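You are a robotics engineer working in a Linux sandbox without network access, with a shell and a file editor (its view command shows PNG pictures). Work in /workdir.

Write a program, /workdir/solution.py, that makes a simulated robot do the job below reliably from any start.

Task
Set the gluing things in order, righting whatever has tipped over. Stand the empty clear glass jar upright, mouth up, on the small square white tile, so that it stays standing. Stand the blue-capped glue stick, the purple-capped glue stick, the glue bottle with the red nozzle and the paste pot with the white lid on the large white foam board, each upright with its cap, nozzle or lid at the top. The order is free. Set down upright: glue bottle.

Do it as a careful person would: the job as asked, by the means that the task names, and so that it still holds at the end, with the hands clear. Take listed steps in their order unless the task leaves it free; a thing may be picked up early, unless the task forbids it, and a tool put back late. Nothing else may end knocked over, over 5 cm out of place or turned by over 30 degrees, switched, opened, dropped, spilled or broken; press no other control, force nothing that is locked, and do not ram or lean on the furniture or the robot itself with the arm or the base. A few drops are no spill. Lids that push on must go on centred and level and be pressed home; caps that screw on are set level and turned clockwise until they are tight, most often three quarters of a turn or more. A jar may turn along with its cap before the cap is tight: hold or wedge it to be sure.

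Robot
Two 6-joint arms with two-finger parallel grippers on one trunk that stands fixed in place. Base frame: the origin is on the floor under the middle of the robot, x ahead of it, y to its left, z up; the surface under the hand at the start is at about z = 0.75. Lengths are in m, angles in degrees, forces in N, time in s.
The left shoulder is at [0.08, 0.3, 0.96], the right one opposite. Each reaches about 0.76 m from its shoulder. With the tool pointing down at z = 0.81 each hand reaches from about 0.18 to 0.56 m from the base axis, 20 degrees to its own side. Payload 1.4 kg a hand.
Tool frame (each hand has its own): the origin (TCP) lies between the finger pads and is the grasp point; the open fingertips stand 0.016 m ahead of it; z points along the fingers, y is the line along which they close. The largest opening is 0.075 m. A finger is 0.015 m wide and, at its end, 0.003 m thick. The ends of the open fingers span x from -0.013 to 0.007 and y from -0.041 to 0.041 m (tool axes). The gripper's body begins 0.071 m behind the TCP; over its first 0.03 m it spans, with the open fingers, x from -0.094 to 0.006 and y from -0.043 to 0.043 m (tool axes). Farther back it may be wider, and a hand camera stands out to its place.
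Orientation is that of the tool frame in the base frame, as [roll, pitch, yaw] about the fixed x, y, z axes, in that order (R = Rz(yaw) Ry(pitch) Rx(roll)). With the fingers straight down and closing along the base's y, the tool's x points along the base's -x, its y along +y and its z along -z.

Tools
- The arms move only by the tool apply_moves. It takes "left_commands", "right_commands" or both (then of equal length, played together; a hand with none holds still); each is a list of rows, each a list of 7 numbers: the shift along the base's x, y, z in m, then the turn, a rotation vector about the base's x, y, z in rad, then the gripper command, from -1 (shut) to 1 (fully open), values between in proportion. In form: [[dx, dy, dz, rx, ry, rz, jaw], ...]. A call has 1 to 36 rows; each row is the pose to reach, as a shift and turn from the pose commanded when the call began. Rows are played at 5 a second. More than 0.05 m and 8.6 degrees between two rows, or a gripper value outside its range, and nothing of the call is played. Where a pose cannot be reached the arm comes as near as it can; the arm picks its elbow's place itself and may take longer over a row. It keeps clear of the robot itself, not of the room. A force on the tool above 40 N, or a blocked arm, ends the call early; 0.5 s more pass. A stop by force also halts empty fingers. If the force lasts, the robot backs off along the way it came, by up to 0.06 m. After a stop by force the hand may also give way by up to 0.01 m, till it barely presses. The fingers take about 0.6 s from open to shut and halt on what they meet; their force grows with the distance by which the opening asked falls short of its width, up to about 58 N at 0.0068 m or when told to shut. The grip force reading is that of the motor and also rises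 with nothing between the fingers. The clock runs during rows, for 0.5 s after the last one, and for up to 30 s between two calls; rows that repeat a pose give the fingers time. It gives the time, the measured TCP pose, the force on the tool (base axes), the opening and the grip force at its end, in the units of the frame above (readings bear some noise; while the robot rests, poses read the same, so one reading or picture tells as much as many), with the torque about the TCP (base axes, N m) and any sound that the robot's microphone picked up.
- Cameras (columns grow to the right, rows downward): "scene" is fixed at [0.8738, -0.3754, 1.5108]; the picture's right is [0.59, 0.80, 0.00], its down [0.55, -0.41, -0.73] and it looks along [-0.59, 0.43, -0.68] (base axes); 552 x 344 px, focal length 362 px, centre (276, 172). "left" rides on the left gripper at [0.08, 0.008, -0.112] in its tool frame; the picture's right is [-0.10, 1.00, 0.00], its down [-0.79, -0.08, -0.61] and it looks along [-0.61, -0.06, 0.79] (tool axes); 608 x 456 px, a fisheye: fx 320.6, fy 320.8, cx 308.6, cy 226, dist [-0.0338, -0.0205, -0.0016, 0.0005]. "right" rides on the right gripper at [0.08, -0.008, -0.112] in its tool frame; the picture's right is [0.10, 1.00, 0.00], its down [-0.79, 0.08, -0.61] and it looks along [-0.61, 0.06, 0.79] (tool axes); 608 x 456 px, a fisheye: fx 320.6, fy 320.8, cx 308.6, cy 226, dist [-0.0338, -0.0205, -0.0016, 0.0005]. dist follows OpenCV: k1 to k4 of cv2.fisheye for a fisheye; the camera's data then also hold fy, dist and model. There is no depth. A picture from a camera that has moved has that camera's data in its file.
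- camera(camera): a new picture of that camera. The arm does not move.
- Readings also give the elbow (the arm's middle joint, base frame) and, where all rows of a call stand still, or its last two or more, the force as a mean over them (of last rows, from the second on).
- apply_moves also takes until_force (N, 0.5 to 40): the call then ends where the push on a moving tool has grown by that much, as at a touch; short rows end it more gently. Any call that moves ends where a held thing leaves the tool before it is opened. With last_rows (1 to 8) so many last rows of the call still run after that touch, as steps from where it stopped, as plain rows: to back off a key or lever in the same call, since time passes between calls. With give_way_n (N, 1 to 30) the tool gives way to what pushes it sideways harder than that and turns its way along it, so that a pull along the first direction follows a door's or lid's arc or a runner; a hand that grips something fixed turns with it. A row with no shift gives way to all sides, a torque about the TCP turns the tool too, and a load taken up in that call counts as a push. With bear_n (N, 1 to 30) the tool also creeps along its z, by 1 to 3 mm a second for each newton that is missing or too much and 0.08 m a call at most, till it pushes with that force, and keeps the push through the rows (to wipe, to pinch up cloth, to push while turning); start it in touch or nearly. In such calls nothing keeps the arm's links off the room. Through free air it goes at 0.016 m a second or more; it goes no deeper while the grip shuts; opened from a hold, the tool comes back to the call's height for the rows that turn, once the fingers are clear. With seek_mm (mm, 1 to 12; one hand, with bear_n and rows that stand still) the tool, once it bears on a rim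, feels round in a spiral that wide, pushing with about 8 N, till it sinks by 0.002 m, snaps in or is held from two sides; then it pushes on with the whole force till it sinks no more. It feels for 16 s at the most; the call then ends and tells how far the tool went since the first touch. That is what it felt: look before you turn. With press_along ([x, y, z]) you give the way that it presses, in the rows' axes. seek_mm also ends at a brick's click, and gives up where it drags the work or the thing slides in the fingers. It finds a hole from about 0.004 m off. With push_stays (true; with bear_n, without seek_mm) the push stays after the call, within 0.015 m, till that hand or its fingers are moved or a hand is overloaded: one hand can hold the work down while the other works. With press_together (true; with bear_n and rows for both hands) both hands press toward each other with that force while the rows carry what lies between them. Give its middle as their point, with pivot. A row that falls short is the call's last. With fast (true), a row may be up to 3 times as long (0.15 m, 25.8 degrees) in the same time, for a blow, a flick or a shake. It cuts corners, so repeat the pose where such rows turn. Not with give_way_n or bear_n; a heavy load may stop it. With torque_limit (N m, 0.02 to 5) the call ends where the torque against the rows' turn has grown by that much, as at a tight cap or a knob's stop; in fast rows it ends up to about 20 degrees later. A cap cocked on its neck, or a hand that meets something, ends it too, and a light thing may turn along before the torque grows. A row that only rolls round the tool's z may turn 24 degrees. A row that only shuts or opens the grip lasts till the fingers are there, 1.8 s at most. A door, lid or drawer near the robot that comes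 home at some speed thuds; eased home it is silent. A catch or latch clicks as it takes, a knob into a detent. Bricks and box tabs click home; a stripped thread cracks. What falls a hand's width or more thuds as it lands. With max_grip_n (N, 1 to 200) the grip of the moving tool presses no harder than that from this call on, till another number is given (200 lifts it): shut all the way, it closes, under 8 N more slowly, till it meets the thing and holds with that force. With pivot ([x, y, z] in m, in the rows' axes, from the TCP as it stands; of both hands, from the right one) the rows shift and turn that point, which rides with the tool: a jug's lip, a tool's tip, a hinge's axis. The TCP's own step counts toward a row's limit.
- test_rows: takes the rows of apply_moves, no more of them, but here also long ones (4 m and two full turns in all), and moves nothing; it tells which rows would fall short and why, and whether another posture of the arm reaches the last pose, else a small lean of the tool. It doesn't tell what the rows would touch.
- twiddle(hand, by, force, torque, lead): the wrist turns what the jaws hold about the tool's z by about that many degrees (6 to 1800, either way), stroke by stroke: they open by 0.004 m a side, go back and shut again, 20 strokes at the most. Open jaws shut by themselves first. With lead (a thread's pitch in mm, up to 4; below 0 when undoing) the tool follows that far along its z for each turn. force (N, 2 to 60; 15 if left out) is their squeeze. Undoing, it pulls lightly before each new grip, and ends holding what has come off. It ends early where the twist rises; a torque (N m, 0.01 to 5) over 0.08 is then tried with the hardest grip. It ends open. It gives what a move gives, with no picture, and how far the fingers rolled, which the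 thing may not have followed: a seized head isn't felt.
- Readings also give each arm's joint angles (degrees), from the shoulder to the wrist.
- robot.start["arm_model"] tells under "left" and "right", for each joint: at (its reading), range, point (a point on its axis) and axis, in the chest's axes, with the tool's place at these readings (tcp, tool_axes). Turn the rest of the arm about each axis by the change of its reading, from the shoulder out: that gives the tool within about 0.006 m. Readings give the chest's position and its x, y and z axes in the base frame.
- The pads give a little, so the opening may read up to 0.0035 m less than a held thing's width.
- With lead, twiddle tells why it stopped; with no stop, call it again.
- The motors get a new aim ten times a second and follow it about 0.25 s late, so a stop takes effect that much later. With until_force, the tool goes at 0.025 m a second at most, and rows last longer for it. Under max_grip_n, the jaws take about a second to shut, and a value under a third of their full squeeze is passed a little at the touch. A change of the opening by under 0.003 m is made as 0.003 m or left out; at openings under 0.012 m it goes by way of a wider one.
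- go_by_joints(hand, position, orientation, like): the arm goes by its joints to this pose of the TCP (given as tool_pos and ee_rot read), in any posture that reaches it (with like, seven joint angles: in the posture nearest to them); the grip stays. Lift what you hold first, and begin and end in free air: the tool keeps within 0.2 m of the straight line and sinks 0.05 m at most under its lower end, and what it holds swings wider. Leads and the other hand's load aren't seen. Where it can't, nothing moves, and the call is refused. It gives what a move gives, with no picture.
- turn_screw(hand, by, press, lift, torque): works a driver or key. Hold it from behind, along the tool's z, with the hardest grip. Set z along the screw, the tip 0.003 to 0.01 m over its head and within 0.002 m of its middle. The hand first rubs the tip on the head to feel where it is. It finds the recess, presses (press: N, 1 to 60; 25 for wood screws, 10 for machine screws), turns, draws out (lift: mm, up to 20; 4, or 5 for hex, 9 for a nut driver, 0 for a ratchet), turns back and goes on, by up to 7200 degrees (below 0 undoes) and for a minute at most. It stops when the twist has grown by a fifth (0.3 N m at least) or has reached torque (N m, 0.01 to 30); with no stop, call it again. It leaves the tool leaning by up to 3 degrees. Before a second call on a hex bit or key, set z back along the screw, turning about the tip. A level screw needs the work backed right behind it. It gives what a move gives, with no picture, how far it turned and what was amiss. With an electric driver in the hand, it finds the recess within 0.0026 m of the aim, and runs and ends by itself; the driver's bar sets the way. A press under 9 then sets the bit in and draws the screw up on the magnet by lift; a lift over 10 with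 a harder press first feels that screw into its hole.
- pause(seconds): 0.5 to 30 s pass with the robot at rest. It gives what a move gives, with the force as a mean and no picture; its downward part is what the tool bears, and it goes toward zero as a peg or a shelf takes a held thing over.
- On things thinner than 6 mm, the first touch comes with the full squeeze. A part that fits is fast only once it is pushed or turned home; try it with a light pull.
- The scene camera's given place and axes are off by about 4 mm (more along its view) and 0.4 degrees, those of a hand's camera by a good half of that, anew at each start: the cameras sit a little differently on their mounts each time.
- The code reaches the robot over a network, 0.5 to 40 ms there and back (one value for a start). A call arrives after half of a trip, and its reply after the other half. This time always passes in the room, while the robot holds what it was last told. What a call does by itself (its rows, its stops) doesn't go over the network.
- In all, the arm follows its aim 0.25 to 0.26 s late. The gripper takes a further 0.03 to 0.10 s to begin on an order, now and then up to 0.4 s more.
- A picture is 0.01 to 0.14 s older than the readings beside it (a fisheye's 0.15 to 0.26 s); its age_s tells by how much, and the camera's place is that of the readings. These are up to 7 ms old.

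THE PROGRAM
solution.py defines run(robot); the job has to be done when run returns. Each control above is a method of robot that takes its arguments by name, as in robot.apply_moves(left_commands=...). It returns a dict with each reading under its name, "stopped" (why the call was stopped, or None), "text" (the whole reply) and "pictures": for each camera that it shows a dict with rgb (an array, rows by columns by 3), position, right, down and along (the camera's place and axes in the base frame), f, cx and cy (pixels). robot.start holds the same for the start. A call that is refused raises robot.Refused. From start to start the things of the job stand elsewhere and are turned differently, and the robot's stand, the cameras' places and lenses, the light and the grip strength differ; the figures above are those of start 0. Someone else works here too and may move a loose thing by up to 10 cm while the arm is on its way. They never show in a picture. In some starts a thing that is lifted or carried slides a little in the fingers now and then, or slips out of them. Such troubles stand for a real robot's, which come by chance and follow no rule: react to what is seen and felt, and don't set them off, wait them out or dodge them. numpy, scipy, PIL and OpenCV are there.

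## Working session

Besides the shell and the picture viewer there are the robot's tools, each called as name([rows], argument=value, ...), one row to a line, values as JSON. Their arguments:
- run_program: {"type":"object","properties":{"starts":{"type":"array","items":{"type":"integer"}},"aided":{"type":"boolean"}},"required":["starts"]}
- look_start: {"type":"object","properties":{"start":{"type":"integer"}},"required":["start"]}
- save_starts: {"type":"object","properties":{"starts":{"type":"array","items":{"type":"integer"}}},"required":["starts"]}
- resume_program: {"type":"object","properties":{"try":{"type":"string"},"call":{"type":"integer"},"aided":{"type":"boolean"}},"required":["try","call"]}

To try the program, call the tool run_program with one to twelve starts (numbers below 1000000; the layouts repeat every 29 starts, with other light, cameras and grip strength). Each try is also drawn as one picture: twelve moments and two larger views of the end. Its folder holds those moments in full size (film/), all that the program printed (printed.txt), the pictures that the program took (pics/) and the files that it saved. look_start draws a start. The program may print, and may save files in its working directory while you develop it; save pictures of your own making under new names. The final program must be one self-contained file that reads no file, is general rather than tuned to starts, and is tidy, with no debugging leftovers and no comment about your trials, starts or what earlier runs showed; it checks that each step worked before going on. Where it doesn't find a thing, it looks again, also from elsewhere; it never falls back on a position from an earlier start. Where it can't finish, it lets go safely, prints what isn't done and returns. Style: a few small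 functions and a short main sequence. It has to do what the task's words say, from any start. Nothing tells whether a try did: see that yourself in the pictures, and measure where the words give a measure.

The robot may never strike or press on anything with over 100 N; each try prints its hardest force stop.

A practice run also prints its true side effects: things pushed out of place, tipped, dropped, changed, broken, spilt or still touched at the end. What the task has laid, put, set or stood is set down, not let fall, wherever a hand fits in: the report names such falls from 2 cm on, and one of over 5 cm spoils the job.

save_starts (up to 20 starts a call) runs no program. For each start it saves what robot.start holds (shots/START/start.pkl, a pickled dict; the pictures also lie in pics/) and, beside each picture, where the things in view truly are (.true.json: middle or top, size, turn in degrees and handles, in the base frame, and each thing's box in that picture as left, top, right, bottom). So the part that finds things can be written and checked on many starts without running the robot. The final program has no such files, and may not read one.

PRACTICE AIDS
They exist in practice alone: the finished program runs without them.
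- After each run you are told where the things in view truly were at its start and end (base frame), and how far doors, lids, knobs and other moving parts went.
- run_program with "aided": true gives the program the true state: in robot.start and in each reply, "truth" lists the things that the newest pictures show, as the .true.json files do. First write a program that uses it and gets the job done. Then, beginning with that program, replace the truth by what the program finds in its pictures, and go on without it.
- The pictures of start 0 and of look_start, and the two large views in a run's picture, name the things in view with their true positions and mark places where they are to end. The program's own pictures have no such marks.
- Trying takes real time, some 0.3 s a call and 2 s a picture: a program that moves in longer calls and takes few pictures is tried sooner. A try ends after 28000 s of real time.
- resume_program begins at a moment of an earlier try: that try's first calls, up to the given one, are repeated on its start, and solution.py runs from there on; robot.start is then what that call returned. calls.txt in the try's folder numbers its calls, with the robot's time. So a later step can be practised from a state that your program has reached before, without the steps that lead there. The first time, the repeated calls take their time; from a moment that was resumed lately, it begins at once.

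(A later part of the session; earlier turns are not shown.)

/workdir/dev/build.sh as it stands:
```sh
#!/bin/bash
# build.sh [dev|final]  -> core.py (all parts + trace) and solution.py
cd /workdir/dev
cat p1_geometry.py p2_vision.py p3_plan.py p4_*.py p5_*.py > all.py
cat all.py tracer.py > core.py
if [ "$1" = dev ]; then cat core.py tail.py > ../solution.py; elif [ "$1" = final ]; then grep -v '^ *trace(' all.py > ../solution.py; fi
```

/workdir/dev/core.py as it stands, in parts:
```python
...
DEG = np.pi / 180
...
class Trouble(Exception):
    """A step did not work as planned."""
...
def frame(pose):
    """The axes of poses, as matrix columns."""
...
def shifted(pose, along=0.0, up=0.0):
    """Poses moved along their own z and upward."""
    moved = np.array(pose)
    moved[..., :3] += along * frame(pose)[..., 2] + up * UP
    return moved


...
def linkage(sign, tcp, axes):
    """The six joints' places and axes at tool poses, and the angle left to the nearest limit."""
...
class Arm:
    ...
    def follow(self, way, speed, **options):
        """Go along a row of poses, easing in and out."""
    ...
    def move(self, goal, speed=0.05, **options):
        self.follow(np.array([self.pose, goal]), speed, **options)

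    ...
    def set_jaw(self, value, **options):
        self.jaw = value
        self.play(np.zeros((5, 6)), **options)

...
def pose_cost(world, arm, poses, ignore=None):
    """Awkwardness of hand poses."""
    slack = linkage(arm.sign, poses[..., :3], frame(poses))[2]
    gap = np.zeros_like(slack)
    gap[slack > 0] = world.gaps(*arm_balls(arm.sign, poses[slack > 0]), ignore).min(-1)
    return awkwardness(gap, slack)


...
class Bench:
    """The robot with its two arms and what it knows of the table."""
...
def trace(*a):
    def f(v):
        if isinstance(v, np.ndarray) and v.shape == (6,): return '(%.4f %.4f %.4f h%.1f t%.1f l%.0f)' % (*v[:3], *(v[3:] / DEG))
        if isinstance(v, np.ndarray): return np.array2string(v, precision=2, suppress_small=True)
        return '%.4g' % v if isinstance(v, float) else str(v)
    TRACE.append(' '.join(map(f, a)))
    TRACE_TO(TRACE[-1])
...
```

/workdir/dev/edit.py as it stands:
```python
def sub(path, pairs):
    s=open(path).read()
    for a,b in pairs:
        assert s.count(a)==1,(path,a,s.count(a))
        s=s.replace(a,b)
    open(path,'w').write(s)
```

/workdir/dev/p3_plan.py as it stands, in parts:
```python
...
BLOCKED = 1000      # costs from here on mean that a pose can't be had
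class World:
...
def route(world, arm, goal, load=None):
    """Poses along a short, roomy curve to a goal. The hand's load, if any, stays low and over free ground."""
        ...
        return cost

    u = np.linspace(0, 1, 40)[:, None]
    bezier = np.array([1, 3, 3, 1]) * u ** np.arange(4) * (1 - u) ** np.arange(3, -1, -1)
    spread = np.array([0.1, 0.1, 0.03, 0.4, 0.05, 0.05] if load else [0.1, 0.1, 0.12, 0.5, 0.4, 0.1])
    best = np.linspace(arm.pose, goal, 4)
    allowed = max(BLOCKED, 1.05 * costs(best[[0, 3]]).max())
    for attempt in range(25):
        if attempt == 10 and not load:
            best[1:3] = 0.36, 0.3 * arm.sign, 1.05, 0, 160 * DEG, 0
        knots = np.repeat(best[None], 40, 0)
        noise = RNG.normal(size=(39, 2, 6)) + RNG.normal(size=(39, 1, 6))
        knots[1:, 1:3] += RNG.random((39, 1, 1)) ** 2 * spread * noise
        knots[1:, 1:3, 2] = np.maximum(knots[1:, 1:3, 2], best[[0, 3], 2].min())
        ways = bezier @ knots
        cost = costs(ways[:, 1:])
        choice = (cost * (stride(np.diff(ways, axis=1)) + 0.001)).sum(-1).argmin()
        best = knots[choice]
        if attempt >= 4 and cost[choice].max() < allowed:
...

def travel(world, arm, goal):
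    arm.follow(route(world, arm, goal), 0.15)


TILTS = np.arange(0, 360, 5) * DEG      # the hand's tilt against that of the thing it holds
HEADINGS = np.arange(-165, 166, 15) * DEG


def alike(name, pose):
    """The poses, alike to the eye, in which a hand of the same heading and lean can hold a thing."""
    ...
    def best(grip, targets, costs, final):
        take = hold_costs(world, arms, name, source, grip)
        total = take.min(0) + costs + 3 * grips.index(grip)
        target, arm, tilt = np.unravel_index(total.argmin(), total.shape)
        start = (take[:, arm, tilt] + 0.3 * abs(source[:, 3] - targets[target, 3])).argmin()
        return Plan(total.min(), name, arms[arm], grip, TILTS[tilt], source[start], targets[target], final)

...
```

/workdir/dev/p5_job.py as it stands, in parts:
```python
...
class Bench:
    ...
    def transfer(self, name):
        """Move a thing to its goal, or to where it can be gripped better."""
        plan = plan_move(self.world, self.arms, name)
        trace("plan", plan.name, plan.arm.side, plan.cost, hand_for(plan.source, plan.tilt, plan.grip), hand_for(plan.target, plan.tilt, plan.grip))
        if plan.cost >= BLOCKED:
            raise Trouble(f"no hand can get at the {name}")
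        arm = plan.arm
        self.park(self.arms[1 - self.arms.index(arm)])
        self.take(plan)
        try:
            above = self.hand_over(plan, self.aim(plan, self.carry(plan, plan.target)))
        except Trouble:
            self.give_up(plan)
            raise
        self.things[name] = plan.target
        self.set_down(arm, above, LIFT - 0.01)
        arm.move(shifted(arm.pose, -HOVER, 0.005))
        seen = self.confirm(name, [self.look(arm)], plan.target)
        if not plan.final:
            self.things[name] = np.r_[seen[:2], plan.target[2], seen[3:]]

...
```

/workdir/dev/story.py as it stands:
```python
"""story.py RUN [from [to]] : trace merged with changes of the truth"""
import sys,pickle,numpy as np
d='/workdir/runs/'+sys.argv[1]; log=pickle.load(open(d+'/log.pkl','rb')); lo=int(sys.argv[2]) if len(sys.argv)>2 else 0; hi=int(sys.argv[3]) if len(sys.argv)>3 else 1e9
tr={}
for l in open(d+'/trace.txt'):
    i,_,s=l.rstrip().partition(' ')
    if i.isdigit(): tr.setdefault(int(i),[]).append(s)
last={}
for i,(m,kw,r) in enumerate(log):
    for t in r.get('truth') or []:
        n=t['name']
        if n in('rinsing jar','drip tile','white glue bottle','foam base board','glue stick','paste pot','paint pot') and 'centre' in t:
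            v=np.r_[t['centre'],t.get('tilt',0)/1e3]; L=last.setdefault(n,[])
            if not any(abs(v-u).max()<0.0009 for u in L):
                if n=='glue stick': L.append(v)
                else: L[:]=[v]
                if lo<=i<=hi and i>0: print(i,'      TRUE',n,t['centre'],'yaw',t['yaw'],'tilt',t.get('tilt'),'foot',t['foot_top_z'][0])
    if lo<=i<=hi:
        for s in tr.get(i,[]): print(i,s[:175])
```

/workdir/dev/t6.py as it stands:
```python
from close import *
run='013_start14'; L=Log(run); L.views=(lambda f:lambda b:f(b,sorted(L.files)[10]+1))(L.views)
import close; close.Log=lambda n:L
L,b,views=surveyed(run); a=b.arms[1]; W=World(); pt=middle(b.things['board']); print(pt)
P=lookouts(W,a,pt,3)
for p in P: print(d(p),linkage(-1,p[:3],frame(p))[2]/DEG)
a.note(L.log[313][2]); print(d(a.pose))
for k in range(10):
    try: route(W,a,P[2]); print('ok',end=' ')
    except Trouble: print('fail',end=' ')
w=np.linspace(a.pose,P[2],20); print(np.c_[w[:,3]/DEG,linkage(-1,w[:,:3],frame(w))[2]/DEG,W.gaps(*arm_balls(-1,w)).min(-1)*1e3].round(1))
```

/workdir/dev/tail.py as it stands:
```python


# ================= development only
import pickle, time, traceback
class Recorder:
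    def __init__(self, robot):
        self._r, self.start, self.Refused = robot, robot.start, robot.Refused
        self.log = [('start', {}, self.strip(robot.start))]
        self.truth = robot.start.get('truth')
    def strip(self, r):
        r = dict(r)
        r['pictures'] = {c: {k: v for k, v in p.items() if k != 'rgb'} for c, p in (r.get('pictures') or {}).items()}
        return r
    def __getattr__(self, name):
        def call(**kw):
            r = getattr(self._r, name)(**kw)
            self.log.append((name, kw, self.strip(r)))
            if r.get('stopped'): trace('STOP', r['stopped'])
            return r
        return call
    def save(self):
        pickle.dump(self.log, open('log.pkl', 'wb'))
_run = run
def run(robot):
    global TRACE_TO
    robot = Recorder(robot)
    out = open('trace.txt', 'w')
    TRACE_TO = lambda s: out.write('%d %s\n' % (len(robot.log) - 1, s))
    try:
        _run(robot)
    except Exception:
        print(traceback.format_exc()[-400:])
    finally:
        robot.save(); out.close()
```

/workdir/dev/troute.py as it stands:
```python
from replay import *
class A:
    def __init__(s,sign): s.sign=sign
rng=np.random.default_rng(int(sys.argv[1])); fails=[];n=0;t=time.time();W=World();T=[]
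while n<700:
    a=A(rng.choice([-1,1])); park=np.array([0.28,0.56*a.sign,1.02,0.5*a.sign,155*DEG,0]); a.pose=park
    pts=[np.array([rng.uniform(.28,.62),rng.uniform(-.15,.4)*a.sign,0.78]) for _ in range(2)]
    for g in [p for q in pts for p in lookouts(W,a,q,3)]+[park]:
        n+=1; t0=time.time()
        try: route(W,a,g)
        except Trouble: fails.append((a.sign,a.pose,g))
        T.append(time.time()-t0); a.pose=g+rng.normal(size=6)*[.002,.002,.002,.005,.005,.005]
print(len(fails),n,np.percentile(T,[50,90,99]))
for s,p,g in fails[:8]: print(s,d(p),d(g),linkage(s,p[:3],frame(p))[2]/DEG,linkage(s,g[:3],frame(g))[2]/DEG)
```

```bash
cd /workdir/dev; cat >> t6.py <<'EOF'
N=np.array([0.36,-0.3,1.05,0,160*DEG,0])
u=np.linspace(0,1,20)[:,None]; bz=np.array([1,3,3,1])*u**np.arange(4)*(1-u)**np.arange(3,-1,-1)
w=bz@np.array([a.pose,N,N,P[2]]); print((linkage(-1,w[:,:3],frame(w))[2]/DEG).round())
for g in (a.pose,P[2]): w=np.linspace(g,N,20); print((linkage(-1,w[:,:3],frame(w))[2]/DEG).round())
EOF
python t6.py | tail -4
```

```text
[12.  8.  5.  2. -0. -2. -3. -4. -4. -3. -3. -1.  0.  2.  5.  7.  9. 12.
 14. 16.]
[10.  6.  3.  0. -2. -3. -4. -4. -4. -3. -2. -1.  1.  3.  5.  7. 10. 12.
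 14. 16.]
```

```bash
cd /workdir/dev; python - <<'EOF'
from edit import sub
sub('p3_plan.py',[('0.36, 0.3 * arm.sign, 1.05, 0, 160 * DEG, 0','0.4, 0.25 * arm.sign, 1.0, 0, 135 * DEG, 0')])
sub('troute.py',[("rng.uniform(.28,.62),rng.uniform(-.15,.4)*a.sign,0.78]","rng.uniform(.28,.55),rng.uniform(-.15,.3)*a.sign,0.794]"),("n<700","n<3000"),("[50,90,99]","[50,90,99,99.9,100]")])
EOF
./build.sh; sed -i 's/range(10)/range(40)/' t6.py; python t6.py | head -6 | tail -1 | cut -c1-150; python troute.py 0 & python troute.py 1; wait
```

```text
ok ok fail ok ok ok ok ok fail ok fail ok ok fail ok ok ok fail ok ok fail fail fail ok ok fail ok ok ok fail ok ok ok ok fail ok ok ok fail ok [[-90.
122 3003 [0.02523899 0.03374352 0.11553984 0.12477789 0.13230443]
-1 (0.460 -0.165 1.023 h135 t200 l0) (0.477 -0.229 1.021 h-105 t200 l0) 7.064381941580658 6.702048021702601
-1 (0.335 -0.056 1.022 h-75 t200 l0) (0.289 -0.011 1.021 h165 t200 l0) 11.229597722673114 9.915296527962198
-1 (0.320 -0.005 1.020 h166 t200 l0) (0.362 -0.052 1.021 h-75 t200 l0) 10.786494853291927 9.255745523886976
-1 (0.411 -0.190 1.021 h-105 t200 l0) (0.399 -0.127 1.021 h135 t200 l0) 8.640378912391183 6.300209498327605
-1 (0.343 -0.164 1.021 h-90 t200 l0) (0.312 -0.108 1.021 h150 t200 l0) 11.989898589078313 10.42906376576945
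1 (0.363 0.019 1.024 h75 t200 l0) (0.317 -0.021 1.021 h-165 t200 l0) 9.42790418496926 7.247196334061636
1 (0.446 0.314 1.020 h120 t199 l0) (0.448 0.251 1.021 h-120 t200 l0) 11.857031163566809 8.350993354803697
1 (0.446 0.286 1.020 h120 t200 l0) (0.446 0.224 1.021 h-120 t200 l0) 9.030466217458795 5.9383604870642825
148 3003 [0.02577138 0.04340982 0.11778913 0.1298461  0.13082504]
1 (0.288 0.198 1.021 h-150 t200 l0) (0.310 0.254 1.021 h105 t200 l0) 11.584877062957567 9.060053690898664
-1 (0.332 -0.196 1.023 h135 t200 l0) (0.347 -0.257 1.021 h-105 t200 l0) 10.160083147016485 10.26847082676509
-1 (0.408 -0.096 1.026 h-90 t200 l0) (0.379 -0.044 1.021 h150 t200 l0) 9.720110658033821 5.9121251732224165
-1 (0.386 -0.075 1.025 h150 t200 l0) (0.422 -0.131 1.021 h-90 t200 l0) 8.803318526205091 9.049767043829968
-1 (0.441 -0.113 1.023 h-90 t200 l0) (0.407 -0.058 1.021 h150 t200 l0) 7.8015125575688655 6.918877911525765
1 (0.467 0.176 1.023 h-135 t200 l0) (0.480 0.240 1.021 h105 t200 l0) 8.371591164110331 5.590935875337798
1 (0.268 0.266 1.019 h120 t200 l0) (0.253 0.221 1.021 h-150 t200 l0) 8.561515425455637 7.445657282179801
-1 (0.347 -0.015 1.023 h-75 t200 l-1) (0.302 0.029 1.021 h165 t200 l0) 10.564945500358059 6.037294851740476
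```

```bash
cd /workdir/dev; python - <<'EOF'
from edit import sub
sub('p3_plan.py',[('''        if attempt == 10 and not load:
            best[1:3] = 0.4, 0.25 * arm.sign, 1.0, 0, 135 * DEG, 0
''',''),
('''def travel(world, arm, goal):
    arm.follow(route(world, arm, goal), 0.15)
''','''def travel(world, arm, goal):
    """Take an empty hand to a pose, if need be by way of one from which it can turn freely."""
    try:
        way = route(world, arm, goal)
    except Trouble:
        arm.follow(route(world, arm, np.array([0.4, 0.25 * arm.sign, 1.0, 0, 155 * DEG, 0])), 0.15)
        way = route(world, arm, goal)
    arm.follow(way, 0.15)
''')])
sub('troute.py',[("try: route(W,a,g)","try: travel(W,a,g)"),("s.sign=sign\n","s.sign=sign\n    def follow(s,w,v): s.pose=w[-1]\n")])
sub('p5_job.py',[("if plan.cost >= BLOCKED:","if plan.cost >= BLOCKED * (1 + 0.12 * self.setbacks[name]):")])
EOF
./build.sh; python troute.py 0 & python troute.py 1; wait
```

```text
0 3003 [0.02322841 0.03257174 0.14311149 0.16946226 0.17985177]
0 3003 [0.02234721 0.03626518 0.14342289 0.17489969 0.19048095]
```

```bash
cd /workdir/dev; cat > stage.py <<'EOF'


# ================= development only: lay a thing down to practise righting it
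import zlib
_convey = Bench.convey
def convey(self, plan, way):
    _convey(self, plan, way)
    if not hasattr(self, 'staged'):
        k = zlib.crc32(self.robot.start['pictures']['scene']['rgb'].tobytes())
        self.staged = [['blue stick', 'bottle'], ['purple stick', 'paste pot']][k % 2]; self.count = {}
    self.count[plan.name] = self.count.get(plan.name, 0) + 1
    if plan.name in self.staged and self.count[plan.name] == (1 if plan.name != 'purple stick' else 2):
        arm = plan.arm; a = (30 if plan.name == 'bottle' else 62) * DEG
        c = arm.pose + np.array([[0, 0, 0.005, 0, a, 0], [0, 0, 0.005, 0, -a, 0], [0, 0, 0.005, 0, 0, a], [0, 0, 0.005, 0, 0, -a]])
        cost = pose_cost(self.world, arm, c, plan.name); back = arm.pose
        trace('STAGE', plan.name, cost)
        try: arm.move(c[cost.argmin()], 0.1)
        except Trouble: pass
        arm.set_jaw(1.0); arm.move(shifted(back, up=0.05), 0.1)
        raise Trouble('staged')
Bench.convey = convey
EOF
sed -i 's|^if \[ "$1" = dev \]; then cat core.py tail.py > ../solution.py;|if [ "$1" = stage ]; then cat core.py tail.py stage.py > ../solution.py; elif [ "$1" = dev ]; then cat core.py tail.py > ../solution.py;|' build.sh; ./build.sh stage; tail -3 ../solution.py; python mock.py 1 2>&1 | grep -v -e settle -e search -e sight -e lower -e held | tail -22 | cut -c1-170
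```

```text
        arm.set_jaw(1.0); arm.move(shifted(back, up=0.05), 0.1)
        raise Trouble('staged')
Bench.convey = convey
plan purple stick right 2.527 (0.5977 -0.0610 0.7930 h15.0 t145.0 l0) (0.4636 -0.1154 0.7980 h-60.0 t145.0 l0)
   mock: gripped purple stick off -0.5 mm, width 20
grip purple stick 0.02
   mock: released purple stick (0.465 -0.116 0.755 h-60 t0 l0) low 0.0 mm
plan paste pot right 4.06 (0.4392 0.0880 0.7780 h0.0 t140.0 l0) (0.3936 -0.1205 0.7830 h-15.0 t140.0 l0)
   mock: gripped paste pot off -0.5 mm, width 52
grip paste pot 0.052
   mock: released paste pot (0.395 -0.121 0.754 h-15 t0 l0) low 0.0 mm
plan bottle right 2.462 (0.5557 0.0810 0.9000 h76.6 t120.0 l0) (0.4284 -0.0404 0.9050 h60.0 t120.0 l0)
   mock: gripped bottle off -0.5 mm, width 26
grip bottle 0.026
   mock: released bottle (0.429 -0.040 0.753 h60 t0 l0) low 0.0 mm
plan jar left 11.63 (0.5945 0.3072 0.7830 h0.8 t155.0 l0) (0.4274 0.3997 0.7830 h105.0 t155.0 l0)
   mock: gripped jar off 0.5 mm, width 66
grip jar 0.066
   mock: released jar (0.441 0.352 0.784 h105 t91 l0) low 0.0 mm
plan jar left 4.173 (0.4281 0.3991 0.7830 h104.9 t215.0 l0) (0.4144 0.2031 0.8060 h-60.0 t125.0 l0)
   mock: gripped jar off 0.5 mm, width 66
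grip jar 0.066
   mock: released jar (0.413 0.209 0.755 h-60 t0 l0) low 0.0 mm
All things stand in their places.
calls 268 pics 91 robot s 625 cpu 78 {'jar': 1, 'bottle': 20, 'paste pot': 8, 'paint pot': 26, 'blue stick': 16, 'purple stick': 17, 'table': 11}
```

run_program(starts=[16,17,18,19], aided=true)

```text
start 16: the program ran to its end; ended at 2050 s after 821 calls; force stops 0; side effects: paste tipped; glue stick tipped; glue stick was dropped, not set down; glue stick was let fall 6 cm into its place; picture: runs/014_start16/film.png
truly, at the start (base frame, m): rinsing jar middle [0.541, 0.155, 0.782], turned -89.0 degrees; drip tile middle [0.368, 0.042, 0.753], turned 35.0 degrees; white glue bottle middle [0.507, -0.033, 0.837], turned 62.0 degrees; foam base board top [0.38, -0.266, 0.755], turned -90.0 degrees; glue stick middle [0.53, -0.306, 0.791], turned -90.0 degrees; glue stick middle [0.55, -0.216, 0.791], turned -90.0 degrees; paste pot middle [0.39, -0.066, 0.775], turned -90.0 degrees; foam base board middle [0.38, -0.266, 0.752], turned -90.0 degrees; glue stick cap middle [0.53, -0.306, 0.822], turned -90.0 degrees; paint pot lid middle [0.43, 0.154, 0.797], turned -90.0 degrees; glue stick cap middle [0.55, -0.216, 0.822], turned -90.0 degrees; blue glue stick knob middle [0.53, -0.306, 0.756], turned to -0.0 degrees (shut 0.0, open 720.0); paint pot middle [0.43, 0.154, 0.775], turned -90.0 degrees; purple glue stick knob middle [0.55, -0.216, 0.756], turned to -0.0 degrees (shut 0.0, open 720.0); paper swim ring middle [0.58, -0.335, 0.75], its own corners [[0.569, -0.324, 0.75], [0.569, -0.346, 0.75], [0.591, -0.346, 0.75], [0.591, -0.324, 0.75]], 100% lying open; paper swim ring middle [0.585, -0.265, 0.75], its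 own corners [[0.574, -0.254, 0.75], [0.574, -0.276, 0.75], [0.596, -0.276, 0.75], [0.596, -0.254, 0.75]], 100% lying open
truly, at the end (base frame, m): rinsing jar middle [0.371, 0.043, 0.8], turned 29.0 degrees; drip tile middle [0.368, 0.042, 0.753], turned 35.0 degrees; white glue bottle middle [0.387, -0.202, 0.842], turned 48.0 degrees; foam base board top [0.381, -0.267, 0.755], turned -90.0 degrees; glue stick middle [0.419, -0.341, 0.796], turned -60.0 degrees; glue stick middle [0.425, -0.258, 0.765], turned -13.0 degrees; paste pot middle [0.37, -0.313, 0.78], turned 124.0 degrees; glue stick cap middle [0.419, -0.341, 0.827], turned -60.0 degrees; paste pot lid middle [0.352, -0.325, 0.779], turned 124.0 degrees; blue glue stick knob middle [0.419, -0.341, 0.761], turned to -0.0 degrees (shut 0.0, open 720.0); purple glue stick knob middle [0.417, -0.293, 0.765], turned to 0.0 degrees (shut 0.0, open 720.0); foam base board middle [0.381, -0.267, 0.752], turned -90.0 degrees; glue stick cap middle [0.432, -0.228, 0.765], turned -14.0 degrees
truly, parts that move: blue glue stick knob turns from 0 (shut) to 720 (open) degrees: -0 at the start, -0 to -0 on the way, -0 at the end; purple glue stick knob turns from 0 (shut) to 720 (open) degrees: -0 at the start, -0 to -0 on the way, 0 at the end; black binder clip jaw turns from 0 (shut) to 38 (open) degrees: -0 at the start, -0 to -0 on the way, -0 at the end; black binder clip upper wire turns from 0 (shut) to 160 (open) degrees: -0 at the start, -0 to -0 on the way, -0 at the end; black binder clip lower wire turns from 0 (shut) to 160 (open) degrees: -0 at the start, -0 to -0 on the way, -0 at the end; hot glue rod slides from 0 (shut) to 45 (open) mm: 0 at the start, 0 to 0 on the way, 0 at the end
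Looking again, since staged.
Looking again, since the fingers don't hold the purple stick well.
Looking again, since staged.
Looking again, since the jar seems to lie the other way round.
Looking again, since no hand can get at the purple stick.
Looking again, since no hand can get at the paste pot.
Looking again, since no hand can get at the purple stick.
Looking again, since no hand can get at the paste pot.
Looking again, since no hand can get at the paste pot.
Looking again, since no hand can get at the purple stick.
Looking again, since no hand can get at the purple stick.
Looking again, since no hand can get at the paste pot.
Looking again, since no hand can get at the paste pot.
Looking again, since no hand can get at the purple stick.
Looking again, since no hand can get at the paste pot.
Not done: purple stick, paste pot

start 17: the program ran to its end; ended at 875 s after 457 calls; force stops 0; side effects: none; picture: runs/014_start17/film.png
truly, at the start (base frame, m): rinsing jar middle [0.591, 0.351, 0.782], turned -89.0 degrees; drip tile middle [0.389, 0.278, 0.753], turned -36.0 degrees; white glue bottle middle [0.546, 0.156, 0.837], turned 98.0 degrees; foam base board top [0.43, -0.07, 0.755], turned -90.0 degrees; glue stick middle [0.58, -0.11, 0.791], turned -90.0 degrees; glue stick middle [0.6, -0.02, 0.791], turned -90.0 degrees; paste pot middle [0.44, 0.13, 0.775], turned -90.0 degrees; foam base board middle [0.43, -0.07, 0.752], turned -90.0 degrees; paper swim ring middle [0.63, -0.285, 0.75], its own corners [[0.619, -0.274, 0.75], [0.619, -0.296, 0.75], [0.641, -0.296, 0.75], [0.641, -0.274, 0.75]], 100% lying open; glue stick cap middle [0.58, -0.11, 0.822], turned -90.0 degrees; paper swim ring middle [0.635, -0.215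, 0.75], its own corners [[0.624, -0.204, 0.75], [0.624, -0.226, 0.75], [0.646, -0.226, 0.75], [0.646, -0.204, 0.75]], 100% lying open; blue glue stick knob middle [0.58, -0.11, 0.756], turned to -0.0 degrees (shut 0.0, open 720.0); paint pot lid middle [0.48, 0.35, 0.797], turned -90.0 degrees; paint pot middle [0.48, 0.35, 0.775], turned -90.0 degrees; wooden parasol stand middle [0.7, -0.245, 0.763], turned -90.0 degrees; glue stick cap middle [0.6, -0.02, 0.822], turned -90.0 degrees
truly, at the end (base frame, m): rinsing jar middle [0.392, 0.276, 0.8], turned -45.0 degrees; drip tile middle [0.389, 0.278, 0.753], turned -36.0 degrees; white glue bottle middle [0.433, -0.004, 0.842], turned 34.0 degrees; foam base board top [0.43, -0.07, 0.755], turned -90.0 degrees; glue stick middle [0.469, -0.143, 0.796], turned 12.0 degrees; glue stick middle [0.468, -0.084, 0.796], turned -120.0 degrees; paste pot middle [0.399, -0.086, 0.78], turned -90.0 degrees; paint pot lid middle [0.48, 0.35, 0.797], turned -90.0 degrees; paint pot middle [0.48, 0.35, 0.775], turned -90.0 degrees
truly, parts that move: blue glue stick knob turns from 0 (shut) to 720 (open) degrees: -0 at the start, -0 to -0 on the way, 0 at the end; purple glue stick knob turns from 0 (shut) to 720 (open) degrees: -0 at the start, -0 to -0 on the way, 0 at the end; black binder clip jaw turns from 0 (shut) to 38 (open) degrees: -0 at the start, -0 to -0 on the way, -0 at the end; black binder clip upper wire turns from 0 (shut) to 160 (open) degrees: -0 at the start, -0 to -0 on the way, -0 at the end; black binder clip lower wire turns from 0 (shut) to 160 (open) degrees: -0 at the start, -0 to -0 on the way, -0 at the end
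Looking again, since staged.
Looking again, since staged.
All things stand in their places.

start 18: the program ran to its end; ended at 952 s after 477 calls; force stops 0; side effects: none; picture: runs/014_start18/film.png
truly, at the start (base frame, m): rinsing jar middle [0.541, 0.162, 0.782], turned -89.0 degrees; drip tile middle [0.318, 0.132, 0.753], turned 72.0 degrees; white glue bottle middle [0.489, -0.08, 0.837], turned 113.0 degrees; foam base board top [0.38, -0.259, 0.755], turned -90.0 degrees; glue stick middle [0.53, -0.299, 0.791], turned -90.0 degrees; glue stick middle [0.55, -0.209, 0.791], turned -90.0 degrees; paste pot middle [0.39, -0.059, 0.775], turned -90.0 degrees; foam base board middle [0.38, -0.259, 0.752], turned -90.0 degrees; glue stick cap middle [0.53, -0.299, 0.822], turned -90.0 degrees; paint pot lid middle [0.43, 0.161, 0.797], turned -90.0 degrees; paint pot middle [0.43, 0.161, 0.775], turned -90.0 degrees; blue glue stick knob middle [0.53, -0.299, 0.756], turned to -0.0 degrees (shut 0.0, open 720.0); glue stick cap middle [0.55, -0.209, 0.822], turned -90.0 degrees; purple glue stick knob middle [0.55, -0.209, 0.756], turned to -0.0 degrees (shut 0.0, open 720.0); paper swim ring middle [0.58, -0.335, 0.75], its own corners [[0.569, -0.324, 0.75], [0.569, -0.346, 0.75], [0.591, -0.346, 0.75], [0.591, -0.324, 0.75]], 100% lying open; paper swim ring middle [0.585, -0.265, 0.75], its own corners [[0.574, -0.254, 0.75], [0.574, -0.276, 0.75], [0.596, -0.276, 0.75], [0.596, -0.254, 0.75]], 100% lying open
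truly, at the end (base frame, m): rinsing jar middle [0.32, 0.133, 0.8], turned 0.0 degrees; drip tile middle [0.318, 0.132, 0.753], turned 71.0 degrees; white glue bottle middle [0.38, -0.188, 0.842], turned -153.0 degrees; foam base board top [0.378, -0.258, 0.755], turned -91.0 degrees; glue stick middle [0.413, -0.333, 0.796], turned 61.0 degrees; glue stick middle [0.412, -0.266, 0.796], turned -91.0 degrees; paste pot middle [0.346, -0.268, 0.78], turned -90.0 degrees; glue stick cap middle [0.413, -0.333, 0.827], turned 61.0 degrees; paste pot lid middle [0.346, -0.268, 0.802], turned -90.0 degrees; blue glue stick knob middle [0.413, -0.333, 0.761], turned to 0.0 degrees (shut 0.0, open 720.0); glue stick cap middle [0.412, -0.266, 0.827], turned -91.0 degrees; purple glue stick knob middle [0.412, -0.266, 0.761], turned to 0.4 degrees (shut 0.0, open 720.0); foam base board middle [0.378, -0.258, 0.752], turned -91.0 degrees
truly, parts that move: blue glue stick knob turns from 0 (shut) to 720 (open) degrees: -0 at the start, -0 to -0 on the way, 0 at the end; purple glue stick knob turns from 0 (shut) to 720 (open) degrees: -0 at the start, -0 to 0.4 on the way, 0.4 at the end; black binder clip jaw turns from 0 (shut) to 38 (open) degrees: -0 at the start, -0 to -0 on the way, -0 at the end; black binder clip upper wire turns from 0 (shut) to 160 (open) degrees: -0 at the start, -0 to -0 on the way, -0 at the end; black binder clip lower wire turns from 0 (shut) to 160 (open) degrees: -0 at the start, -0 to -0 on the way, -0 at the end; hot glue rod slides from 0 (shut) to 45 (open) mm: 0 at the start, 0 to 0 on the way, 0 at the end
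Looking again, since staged.
Looking again, since staged.
All things stand in their places.

start 19: the program ran to its end; ended at 3511 s after 1444 calls; force stops 0; side effects: paste tipped; picture: runs/014_start19/film.png
truly, at the start (base frame, m): rinsing jar middle [0.541, 0.24, 0.782], turned -89.0 degrees; drip tile middle [0.377, 0.125, 0.753], turned 21.0 degrees; white glue bottle middle [0.513, 0.009, 0.837], turned 5.0 degrees; foam base board top [0.38, -0.181, 0.755], turned -90.0 degrees; glue stick middle [0.53, -0.221, 0.791], turned -90.0 degrees; glue stick middle [0.55, -0.131, 0.791], turned -90.0 degrees; paste pot middle [0.39, 0.019, 0.775], turned -90.0 degrees; paint pot lid middle [0.43, 0.239, 0.797], turned -90.0 degrees; paint pot middle [0.43, 0.239, 0.775], turned -90.0 degrees; glue stick cap middle [0.53, -0.221, 0.822], turned -90.0 degrees; foam base board middle [0.38, -0.181, 0.752], turned -90.0 degrees; blue glue stick knob middle [0.53, -0.221, 0.756], turned to -0.0 degrees (shut 0.0, open 720.0); paper swim ring middle [0.585, -0.315, 0.75], its own corners [[0.574, -0.304, 0.75], [0.574, -0.326, 0.75], [0.596, -0.326, 0.75], [0.596, -0.304, 0.75]], 100% lying open; glue stick cap middle [0.55, -0.131, 0.822], turned -90.0 degrees; paper swim ring middle [0.58, -0.385, 0.75], its own corners [[0.569, -0.374, 0.75], [0.569, -0.396, 0.75], [0.591, -0.396, 0.75], [0.591, -0.374, 0.75]], 100% lying open; purple glue stick knob middle [0.55, -0.131, 0.756], turned to -0.0 degrees (shut 0.0, open 720.0)
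truly, at the end (base frame, m): rinsing jar middle [0.452, 0.42, 0.783], turned 16.0 degrees; drip tile middle [0.377, 0.125, 0.753], turned 21.0 degrees; white glue bottle middle [0.384, -0.115, 0.842], turned 17.0 degrees; foam base board top [0.381, -0.181, 0.755], turned -90.0 degrees; glue stick middle [0.417, -0.256, 0.796], turned -90.0 degrees; glue stick middle [0.418, -0.187, 0.796], turned -56.0 degrees; paste pot middle [0.5, -0.064, 0.775], turned 26.0 degrees; glue stick cap middle [0.417, -0.256, 0.827], turned -90.0 degrees; paint pot lid middle [0.43, 0.239, 0.797], turned -90.0 degrees; blue glue stick knob middle [0.417, -0.256, 0.761], turned to 0.2 degrees (shut 0.0, open 720.0); paint pot middle [0.43, 0.239, 0.775], turned -90.0 degrees; paper swim ring middle [0.58, -0.385, 0.75], its own corners [[0.569, -0.374, 0.75], [0.569, -0.396, 0.75], [0.591, -0.396, 0.75], [0.591, -0.374, 0.75]], 100% lying open; glue stick cap middle [0.418, -0.187, 0.827], turned -56.0 degrees
truly, parts that move: blue glue stick knob turns from 0 (shut) to 720 (open) degrees: -0 at the start, -0 to 0.2 on the way, 0.2 at the end; purple glue stick knob turns from 0 (shut) to 720 (open) degrees: -0 at the start, -0 to 1.3 on the way, 1.3 at the end; black binder clip jaw turns from 0 (shut) to 38 (open) degrees: -0 at the start, -0 to -0 on the way, -0 at the end; black binder clip upper wire turns from 0 (shut) to 160 (open) degrees: -0 at the start, -0 to -0 on the way, -0 at the end; hot glue rod slides from 0 (shut) to 45 (open) mm: 0 at the start, 0 to 0 on the way, 0 at the end
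Looking again, since staged.
Looking again, since staged.
Looking again, since no hand can get at the paste pot.
The paste pot was not found.
Looking again, since found no clear way.
The paste pot was not found.
Looking again, since found no clear way.
The paste pot was not found.
Looking again, since found no clear way.
The paste pot was not found.
Looking again, since found no clear way.
The paste pot was not found.
Looking again, since found no clear way.
The paste pot was not found.
Looking again, since stopped in row 5 (left hand): the held thing left the tool; the commanded pose is now the measured one.
Looking again, since no hand can get at the paste pot.
Looking again, since the paste pot is not where it was expected.
Looking again, since the paste pot is not where it was expected.
Looking again, since the paste pot is not where it was expected.
Looking again, since the paste pot is not where it was expected.
Looking again, since stopped in row 5 (left hand): the held thing left the tool; the commanded pose is now the measured one.
Not done: paste pot, jar
```

```bash
cd /workdir/dev; python rep.py 014 | cut -c1-1500; python story.py 014_start16 85 330 | grep -v -e settle -e lower -e 'search [bt]' -e 'search paint' | cut -c1-165 | head -120
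```

```text
014_start16 44:blue/R2 80:purp/R2 [112 TROUBLE staged] 131:purp/R17 [153 TROUBLE the fingers don't hold the purple stick well] 171:past/L4 [194 TROUBLE staged] 262:past/R4 316:bott/L2 354:jar/L11 398:jar/R4 [421 TROUBLE the jar seems to lie the other way round] 443:jar/R4 500:purp/R2291 [500 TROUBLE no hand can get at the purple stick] 552:past/L1772 [552 TROUBLE no hand can get at the paste pot] 614:purp/L2249 [614 TROUBLE no hand can get at the purple stick] 630:past/R3016 [630 TROUBLE no hand can get at the paste pot] 672:past/R1734 [672 TROUBLE no hand can get at the paste pot] 688:purp/L2237 [688 TROUBLE no hand can get at the purple stick] 704:purp/L2235 [704 TROUBLE no hand can get at the purple stick] 720:past/R1816 [720 TROUBLE no hand can get at the paste pot] 736:past/R1758 [736 TROUBLE no hand can get at the paste pot] 752:purp/L2245 [752 TROUBLE no hand can get at the purple stick] 768:past/R1824 [768 TROUBLE no hand can get at the paste pot]
   low 131:Spurp* 0.65, 180:past 0.23, 183:past 0.17, 220:Spast* 0.55, 242:Spast* 0.53, 262:Spast 0.52, 266:Spast 0.46, 274:past 0.14, 416:jar 0.41, 420:mouth -0.0333, 518:Spast* 0.52, 532:Spast* 0.49, 552:Spast 0.47, 564:Spast* 0.35, 574:Spast* 0.41, 594:Spast 0.40, 614:Spast 0.42, 642:Spast 0.40, 652:Spast 0.40, 672:Spast 0.53
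   held 486:jar 0mm 0.37/0.27
   settles 50, over tol 76, max 19.3
014_start17 46:blue/R2 [70 TROUBLE staged] 93:blue/R17 129:blue/R6 175:purp/L2 213:past/L4 249:bott/L1 [277 TROUBLE staged] 290:bott/L2 333:jar/L12 378:jar/L5
   low 93:Sblue* 0.71, 290:Sbott* 0.75, 389:mouth 0.07943
   settles 56, over tol 60, max 11.8
014_start18 45:blue/R2 [74 TROUBLE staged] 87:blue/R18 127:blue/R6 174:purp/R2 214:past/R4 249:bott/R1 [276 TROUBLE staged] 296:bott/R5 340:jar/L11 383:jar/R5
   low 87:Sblue* 0.81, 296:Sbott* 0.67
   settles 58, over tol 76, max 16.1
014_start19 46:blue/R2 82:purp/R2 [111 TROUBLE staged] 129:purp/R18 168:purp/R7 211:past/L4 [237 TROUBLE staged] 302:past/L3026 [302 TROUBLE no hand can get at the paste pot] 364:bott/L2 401:jar/L12 445:jar/L4 [484 TROUBLE found no clear way] 568:jar/L4 [608 TROUBLE found no clear way] 692:jar/L4 [729 TROUBLE found no clear way] 813:jar/L4 [854 TROUBLE found no clear way] 938:jar/L4 [978 TROUBLE found no clear way] 1062:jar/L4 [1078 STOP stopped in row 5 (left hand): the held thing left the tool; the c] [1079 STOP stopped in row 2 (left hand): the held thing left the tool; the c] [1081 TROUBLE stopped in row 5 (left hand): the held thing left the tool; th] 1165:past/L3025 [1165 TROUBLE no hand can get at the paste pot] 1227:past/R8 [1242 TROUBLE the paste pot is not where it was expected] 1265:past/R8 [1275 TROUBLE the paste pot is not where it was expected] 1299:past/R8 [1310 TROUBLE the paste pot is not where it was expected] 1335:past/R8 [1345 TROUBLE the paste pot is not where it was expected] 1369:jar/L4 [1384 STOP stopped in row 5 (left hand): the held thing left the tool; the c] [1391 TROUBLE stopped in row 5 (left hand): the held thing left the tool; th]
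   low 129:Spurp* 0.63, 261:Spast* 0.52, 282:Spast* 0.55, 314:Spast 0.42, 324:Spast 0.41, 344:Spast 0.36, 364:Spast 0.35, 458:mouth 0.2265, 502:Spast 0.41, 528:Spast 0.36, 548:Spast 0.39, 568:Spast 0.39, 626:Spast 0.37, 652:Spast 0.46, 672:Spast 0.40, 692:Spast 0.40, 747:Spast 0.39, 773:Spast 0.36, 793:Spast 0.39, 813:Spast 0.40, 872:Spast 0.46, 898:Spast 0.47, 918:Spast 0.39, 938:Spast 0.39, 996:Spast 0.45, 1022:Spast 0.47, 1042:Spast 0.41, 1062:Spast 0.39, 1099:Spast 0.39, 1125:Spast 0.47, 1145:Spast 0.40, 1165:Spast 0.40, 1177:Spast* 0.38, 1187:Spast* 0.41, 1207:Spast 0.45, 1227:Spast 0.41, 1231:Spast 0.39, 1233:past 0.29, 1241:past 0.07, 1268:Spast 0.37, 1270:past 0.30, 1274:past 0.01, 1302:Spast 0.40, 1304:past 0.30, 1309:past -0.04, 1339:Spast 0.39, 1341:past 0.30, 1344:past 0.03, 1408:Sjar* 0.73, 1408:mouth 0.2396
   settles 78, over tol 71, max 8.3
85 sight purple stick (0.5510 -0.2150 0.7500 h75.0 t0.0 l0) (0.5510 -0.2165 0.7513 h75.0 t-0.0 l-0) 0.749
91 sight purple stick (0.5510 -0.2165 0.7500 h75.0 t-0.0 l-0) (0.5511 -0.2169 0.7514 h75.0 t-0.0 l-0) 0.7583
95 sight purple stick (0.5511 -0.2169 0.7500 h75.0 t-0.0 l-0) (0.5513 -0.2157 0.7504 h75.0 t-0.0 l-0) 0.6183
96       TRUE glue stick [0.551, -0.216, 0.791] yaw -90.0 tilt 0 foot 0.762
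96 grip purple stick 0.0194
99       TRUE glue stick [0.549, -0.216, 0.823] yaw -90.0 tilt 1 foot 0.794
100       TRUE glue stick [0.55, -0.216, 0.831] yaw -90.0 tilt 0 foot 0.801
102 slide purple stick 0 0.8724 0.7724 0.2542
102 held purple stick (0.5509 -0.2154 0.7912 h74.8 t0.0 l-0) 19.4
103       TRUE glue stick [0.418, -0.266, 0.84] yaw -90.0 tilt 0 foot 0.811
104       TRUE glue stick [0.414, -0.267, 0.834] yaw -90.0 tilt 0 foot 0.805
106       TRUE glue stick [0.417, -0.267, 0.837] yaw -90.0 tilt 0 foot 0.808
106 STAGE purple stick [   0.78 3499.45 3867.49 1160.85]
107       TRUE glue stick [0.421, -0.274, 0.842] yaw -78.0 tilt 61 foot 0.817
108       TRUE glue stick [0.424, -0.258, 0.765] yaw -14.0 tilt 90 foot 0.753
112 TROUBLE staged
131 search purple stick True 7 (0.4491 -0.1652 0.7650 h256.5 t90.0 l-0) [0.3  0.46 0.21 0.14 0.08 0.63 0.65 0.65 0.6 ]
131 plan purple stick right 16.66 (0.4391 -0.2113 0.7768 h76.5 t170.0 l5) (0.5132 -0.1782 0.7718 h-15.0 t170.0 l0)
135 search purple stick True 0 (0.4466 -0.1627 0.7650 h256.8 t90.0 l-0) [0.63 0.22 0.1  0.13 0.1  0.43 0.48 0.28 0.29]
137 sight purple stick (0.4491 -0.1652 0.7650 h76.5 t-90.0 l5) (0.4465 -0.1627 0.7649 h76.8 t-90.0 l5) 0.5433
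140 sight purple stick (0.4465 -0.1627 0.7650 h76.8 t-90.0 l5) (0.4465 -0.1622 0.7648 h76.6 t-90.0 l5) 0.5021
146 sight purple stick (0.4465 -0.1622 0.7650 h76.6 t-90.0 l5) (0.4463 -0.1598 0.7610 h76.7 t-90.0 l5) 0.5917
148 grip purple stick 0
153 TROUBLE the fingers don't hold the purple stick well
171 search purple stick True 0 (0.4485 -0.1652 0.7650 h76.4 t-90.0 l-0) [0.8  0.46 0.11 0.13 0.08 0.64 0.65 0.65 0.53]
171 search paste pot True 0 (0.3924 -0.0658 0.7500 h-3.1 t0.0 l0) [0.99 0.86 0.11 0.08 0.13 0.46 0.39 0.21 0.39]
171 plan paste pot left 4.111 (0.3924 -0.0658 0.7780 h-75.0 t130.0 l0) (0.3473 -0.2754 0.7830 h-75.0 t130.0 l0)
175 search paste pot True 0 (0.3885 -0.0629 0.7500 h0.3 t0.0 l-0) [ 0.7   0.38  0.    0.48  0.65  0.03 -0.01  0.18  0.17]
177 sight paste pot (0.3924 -0.0658 0.7500 h-75.0 t0.0 l0) (0.3899 -0.0692 0.7488 h-75.0 t-0.0 l-0) 0.6673
180 sight paste pot (0.3899 -0.0692 0.7500 h-75.0 t-0.0 l-0) (0.3891 -0.0669 0.7495 h-75.0 t-0.0 l-0) 0.2273
183 sight paste pot (0.3891 -0.0669 0.7500 h-75.0 t-0.0 l-0) (0.3893 -0.0668 0.7495 h-75.0 t-0.0 l-0) 0.1712
184 grip paste pot 0.0496
187       TRUE paste pot [0.384, -0.061, 0.803] yaw -90.0 tilt 2 foot 0.777
188       TRUE paste pot [0.39, -0.066, 0.813] yaw -90.0 tilt 0 foot 0.788
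188 STAGE paste pot [2258.   3571.62    0.52 2501.47]
189       TRUE paste pot [0.397, -0.068, 0.826] yaw -84.0 tilt 62 foot 0.785
190       TRUE paste pot [0.485, -0.1, 0.776] yaw -117.0 tilt 94 foot 0.737
194 TROUBLE staged
220 search purple stick True 0 (0.4475 -0.1647 0.7650 h76.5 t-90.0 l0) [0.81 0.22 0.04 0.06 0.05 0.66 0.66 0.66 0.66]
220 search paste pot True 1 (0.4884 -0.0972 0.7500 h4.6 t0.0 l-0) [0.16 0.55 0.12 0.11 0.12 0.47 0.44 0.25 0.49]
242 search paste pot True 1 (0.4877 -0.0965 0.7500 h6.1 t-0.0 l0) [0.16 0.53 0.12 0.23 0.13 0.49 0.35 0.29 0.52]
262 search paste pot False 1 (0.4864 -0.0967 0.7500 h6.3 t-0.0 l0) [-0.01  0.52  0.16  0.21  0.28  0.47  0.5   0.45  0.42]
262 plan paste pot right 4.272 (0.4864 -0.0967 0.7780 h60.0 t140.0 l0) (0.3473 -0.2754 0.7830 h-60.0 t140.0 l0)
266 search paste pot True 0 (0.4805 -0.1148 0.7500 h-2.3 t0.0 l0) [0.46 0.39 0.18 0.33 0.01 0.13 0.32 0.07 0.19]
268 sight paste pot (0.4864 -0.0967 0.7500 h60.0 t0.0 l0) (0.4826 -0.1108 0.7484 h60.0 t0.0 l0) 0.7198
271 sight paste pot (0.4826 -0.1108 0.7500 h60.0 t0.0 l0) (0.4817 -0.1126 0.7476 h60.0 t0.0 l0) 0.6612
274 sight paste pot (0.4817 -0.1126 0.7500 h60.0 t0.0 l0) (0.4795 -0.1161 0.7489 h60.0 t0.0 l0) 0.1447
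278       TRUE paste pot [0.484, -0.099, 0.775] yaw -117.0 tilt 93 foot 0.737
278 grip paste pot 0.0552
281       TRUE paste pot [0.48, -0.1, 0.81] yaw -118.0 tilt 94 foot 0.772
282       TRUE paste pot [0.482, -0.1, 0.815] yaw -117.0 tilt 94 foot 0.777
283       TRUE paste pot [0.483, -0.1, 0.815] yaw -117.0 tilt 94 foot 0.777
284 slide paste pot 0 0.5615 0.4615 0.1615
284 held paste pot (0.4776 -0.1163 0.7888 h60.1 t0.3 l0) 55.2
285       TRUE paste pot [0.407, -0.084, 0.818] yaw -150.0 tilt 89 foot 0.781
286       TRUE paste pot [0.405, -0.085, 0.816] yaw -152.0 tilt 90 foot 0.779
288 slide paste pot 0 0.6532 0.5532 0.2002
288 held paste pot (0.3901 -0.0934 0.7903 h20.6 t0.5 l-3) 55.2
289       TRUE paste pot [0.374, -0.136, 0.821] yaw 166.0 tilt 91 foot 0.784
290       TRUE paste pot [0.374, -0.137, 0.821] yaw 166.0 tilt 91 foot 0.784
291       TRUE paste pot [0.372, -0.143, 0.815] yaw 166.0 tilt 91 foot 0.779
292       TRUE paste pot [0.371, -0.144, 0.815] yaw 167.0 tilt 90 foot 0.778
293       TRUE paste pot [0.374, -0.141, 0.817] yaw 166.0 tilt 91 foot 0.78
295 slide paste pot 0 0.5907 0.4907 0.3247
295 held paste pot (0.3556 -0.1368 0.7905 h-20.4 t-1.0 l-2) 55.2
296       TRUE paste pot [0.36, -0.285, 0.824] yaw 122.0 tilt 94 foot 0.786
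297       TRUE paste pot [0.36, -0.288, 0.823] yaw 121.0 tilt 94 foot 0.785
298       TRUE paste pot [0.36, -0.289, 0.823] yaw 122.0 tilt 94 foot 0.785
299       TRUE paste pot [0.358, -0.29, 0.821] yaw 122.0 tilt 94 foot 0.782
301 slide paste pot 0 0.6574 0.5574 0.2993
301 held paste pot (0.3464 -0.2757 0.7939 h-59.8 t0.0 l-0) 55.2
301 sight board (0.3823 -0.2654 0.7500 h-0.1 t0.0 l-0) (0.3798 -0.2695 0.7480 h-0.2 t0.0 l-0) 0.5011
302       TRUE paste pot [0.353, -0.294, 0.818] yaw 123.0 tilt 94 foot 0.78
303       TRUE paste pot [0.354, -0.294, 0.819] yaw 123.0 tilt 94 foot 0.781
304       TRUE paste pot [0.358, -0.293, 0.822] yaw 122.0 tilt 94 foot 0.784
305       TRUE paste pot [0.357, -0.292, 0.822] yaw 122.0 tilt 94 foot 0.784
306       TRUE paste pot [0.357, -0.293, 0.792] yaw 122.0 tilt 94 foot 0.754
307       TRUE paste pot [0.357, -0.293, 0.79] yaw 122.0 tilt 94 foot 0.752
308       TRUE paste pot [0.358, -0.292, 0.787] yaw 122.0 tilt 94 foot 0.749
309       TRUE paste pot [0.356, -0.293, 0.784] yaw 122.0 tilt 94 foot 0.745
310       TRUE paste pot [0.356, -0.293, 0.78] yaw 123.0 tilt 94 foot 0.742
311       TRUE glue stick [0.425, -0.258, 0.765] yaw -14.0 tilt 90 foot 0.753
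312       TRUE glue stick [0.419, -0.341, 0.796] yaw -60.0 tilt 0 foot 0.767
312       TRUE paste pot [0.357, -0.294, 0.78] yaw 123.0 tilt 94 foot 0.742
312       TRUE foam base board [0.381, -0.267, 0.752] yaw -90.0 tilt 0 foot 0.75
313       TRUE paste pot [0.37, -0.313, 0.781] yaw 124.0 tilt 94 foot 0.752
316 sight paste pot (0.3473 -0.2754 0.7550 h-60.0 t0.0 l0) (0.3480 -0.2792 0.7576 h-60.0 t-0.0 l0) 0.4356
316 plan bottle left 1.873 (0.5086 -0.0334 0.9000 h-31.3 t135.0 l0) (0.3825 -0.1904 0.9050 h-45.0 t135.0 l0)
323 sight bottle (0.5086 -0.0334 0.7500 h-31.3 t-0.0 l0) (0.5064 -0.0327 0.7511 h-31.3 t-0.0 l0) 0.6855
328 sight bottle (0.5064 -0.0327 0.7500 h-31.3 t-0.0 l0) (0.5089 -0.0314 0.7501 h-31.3 t-0.0 l0) 0.6871
```

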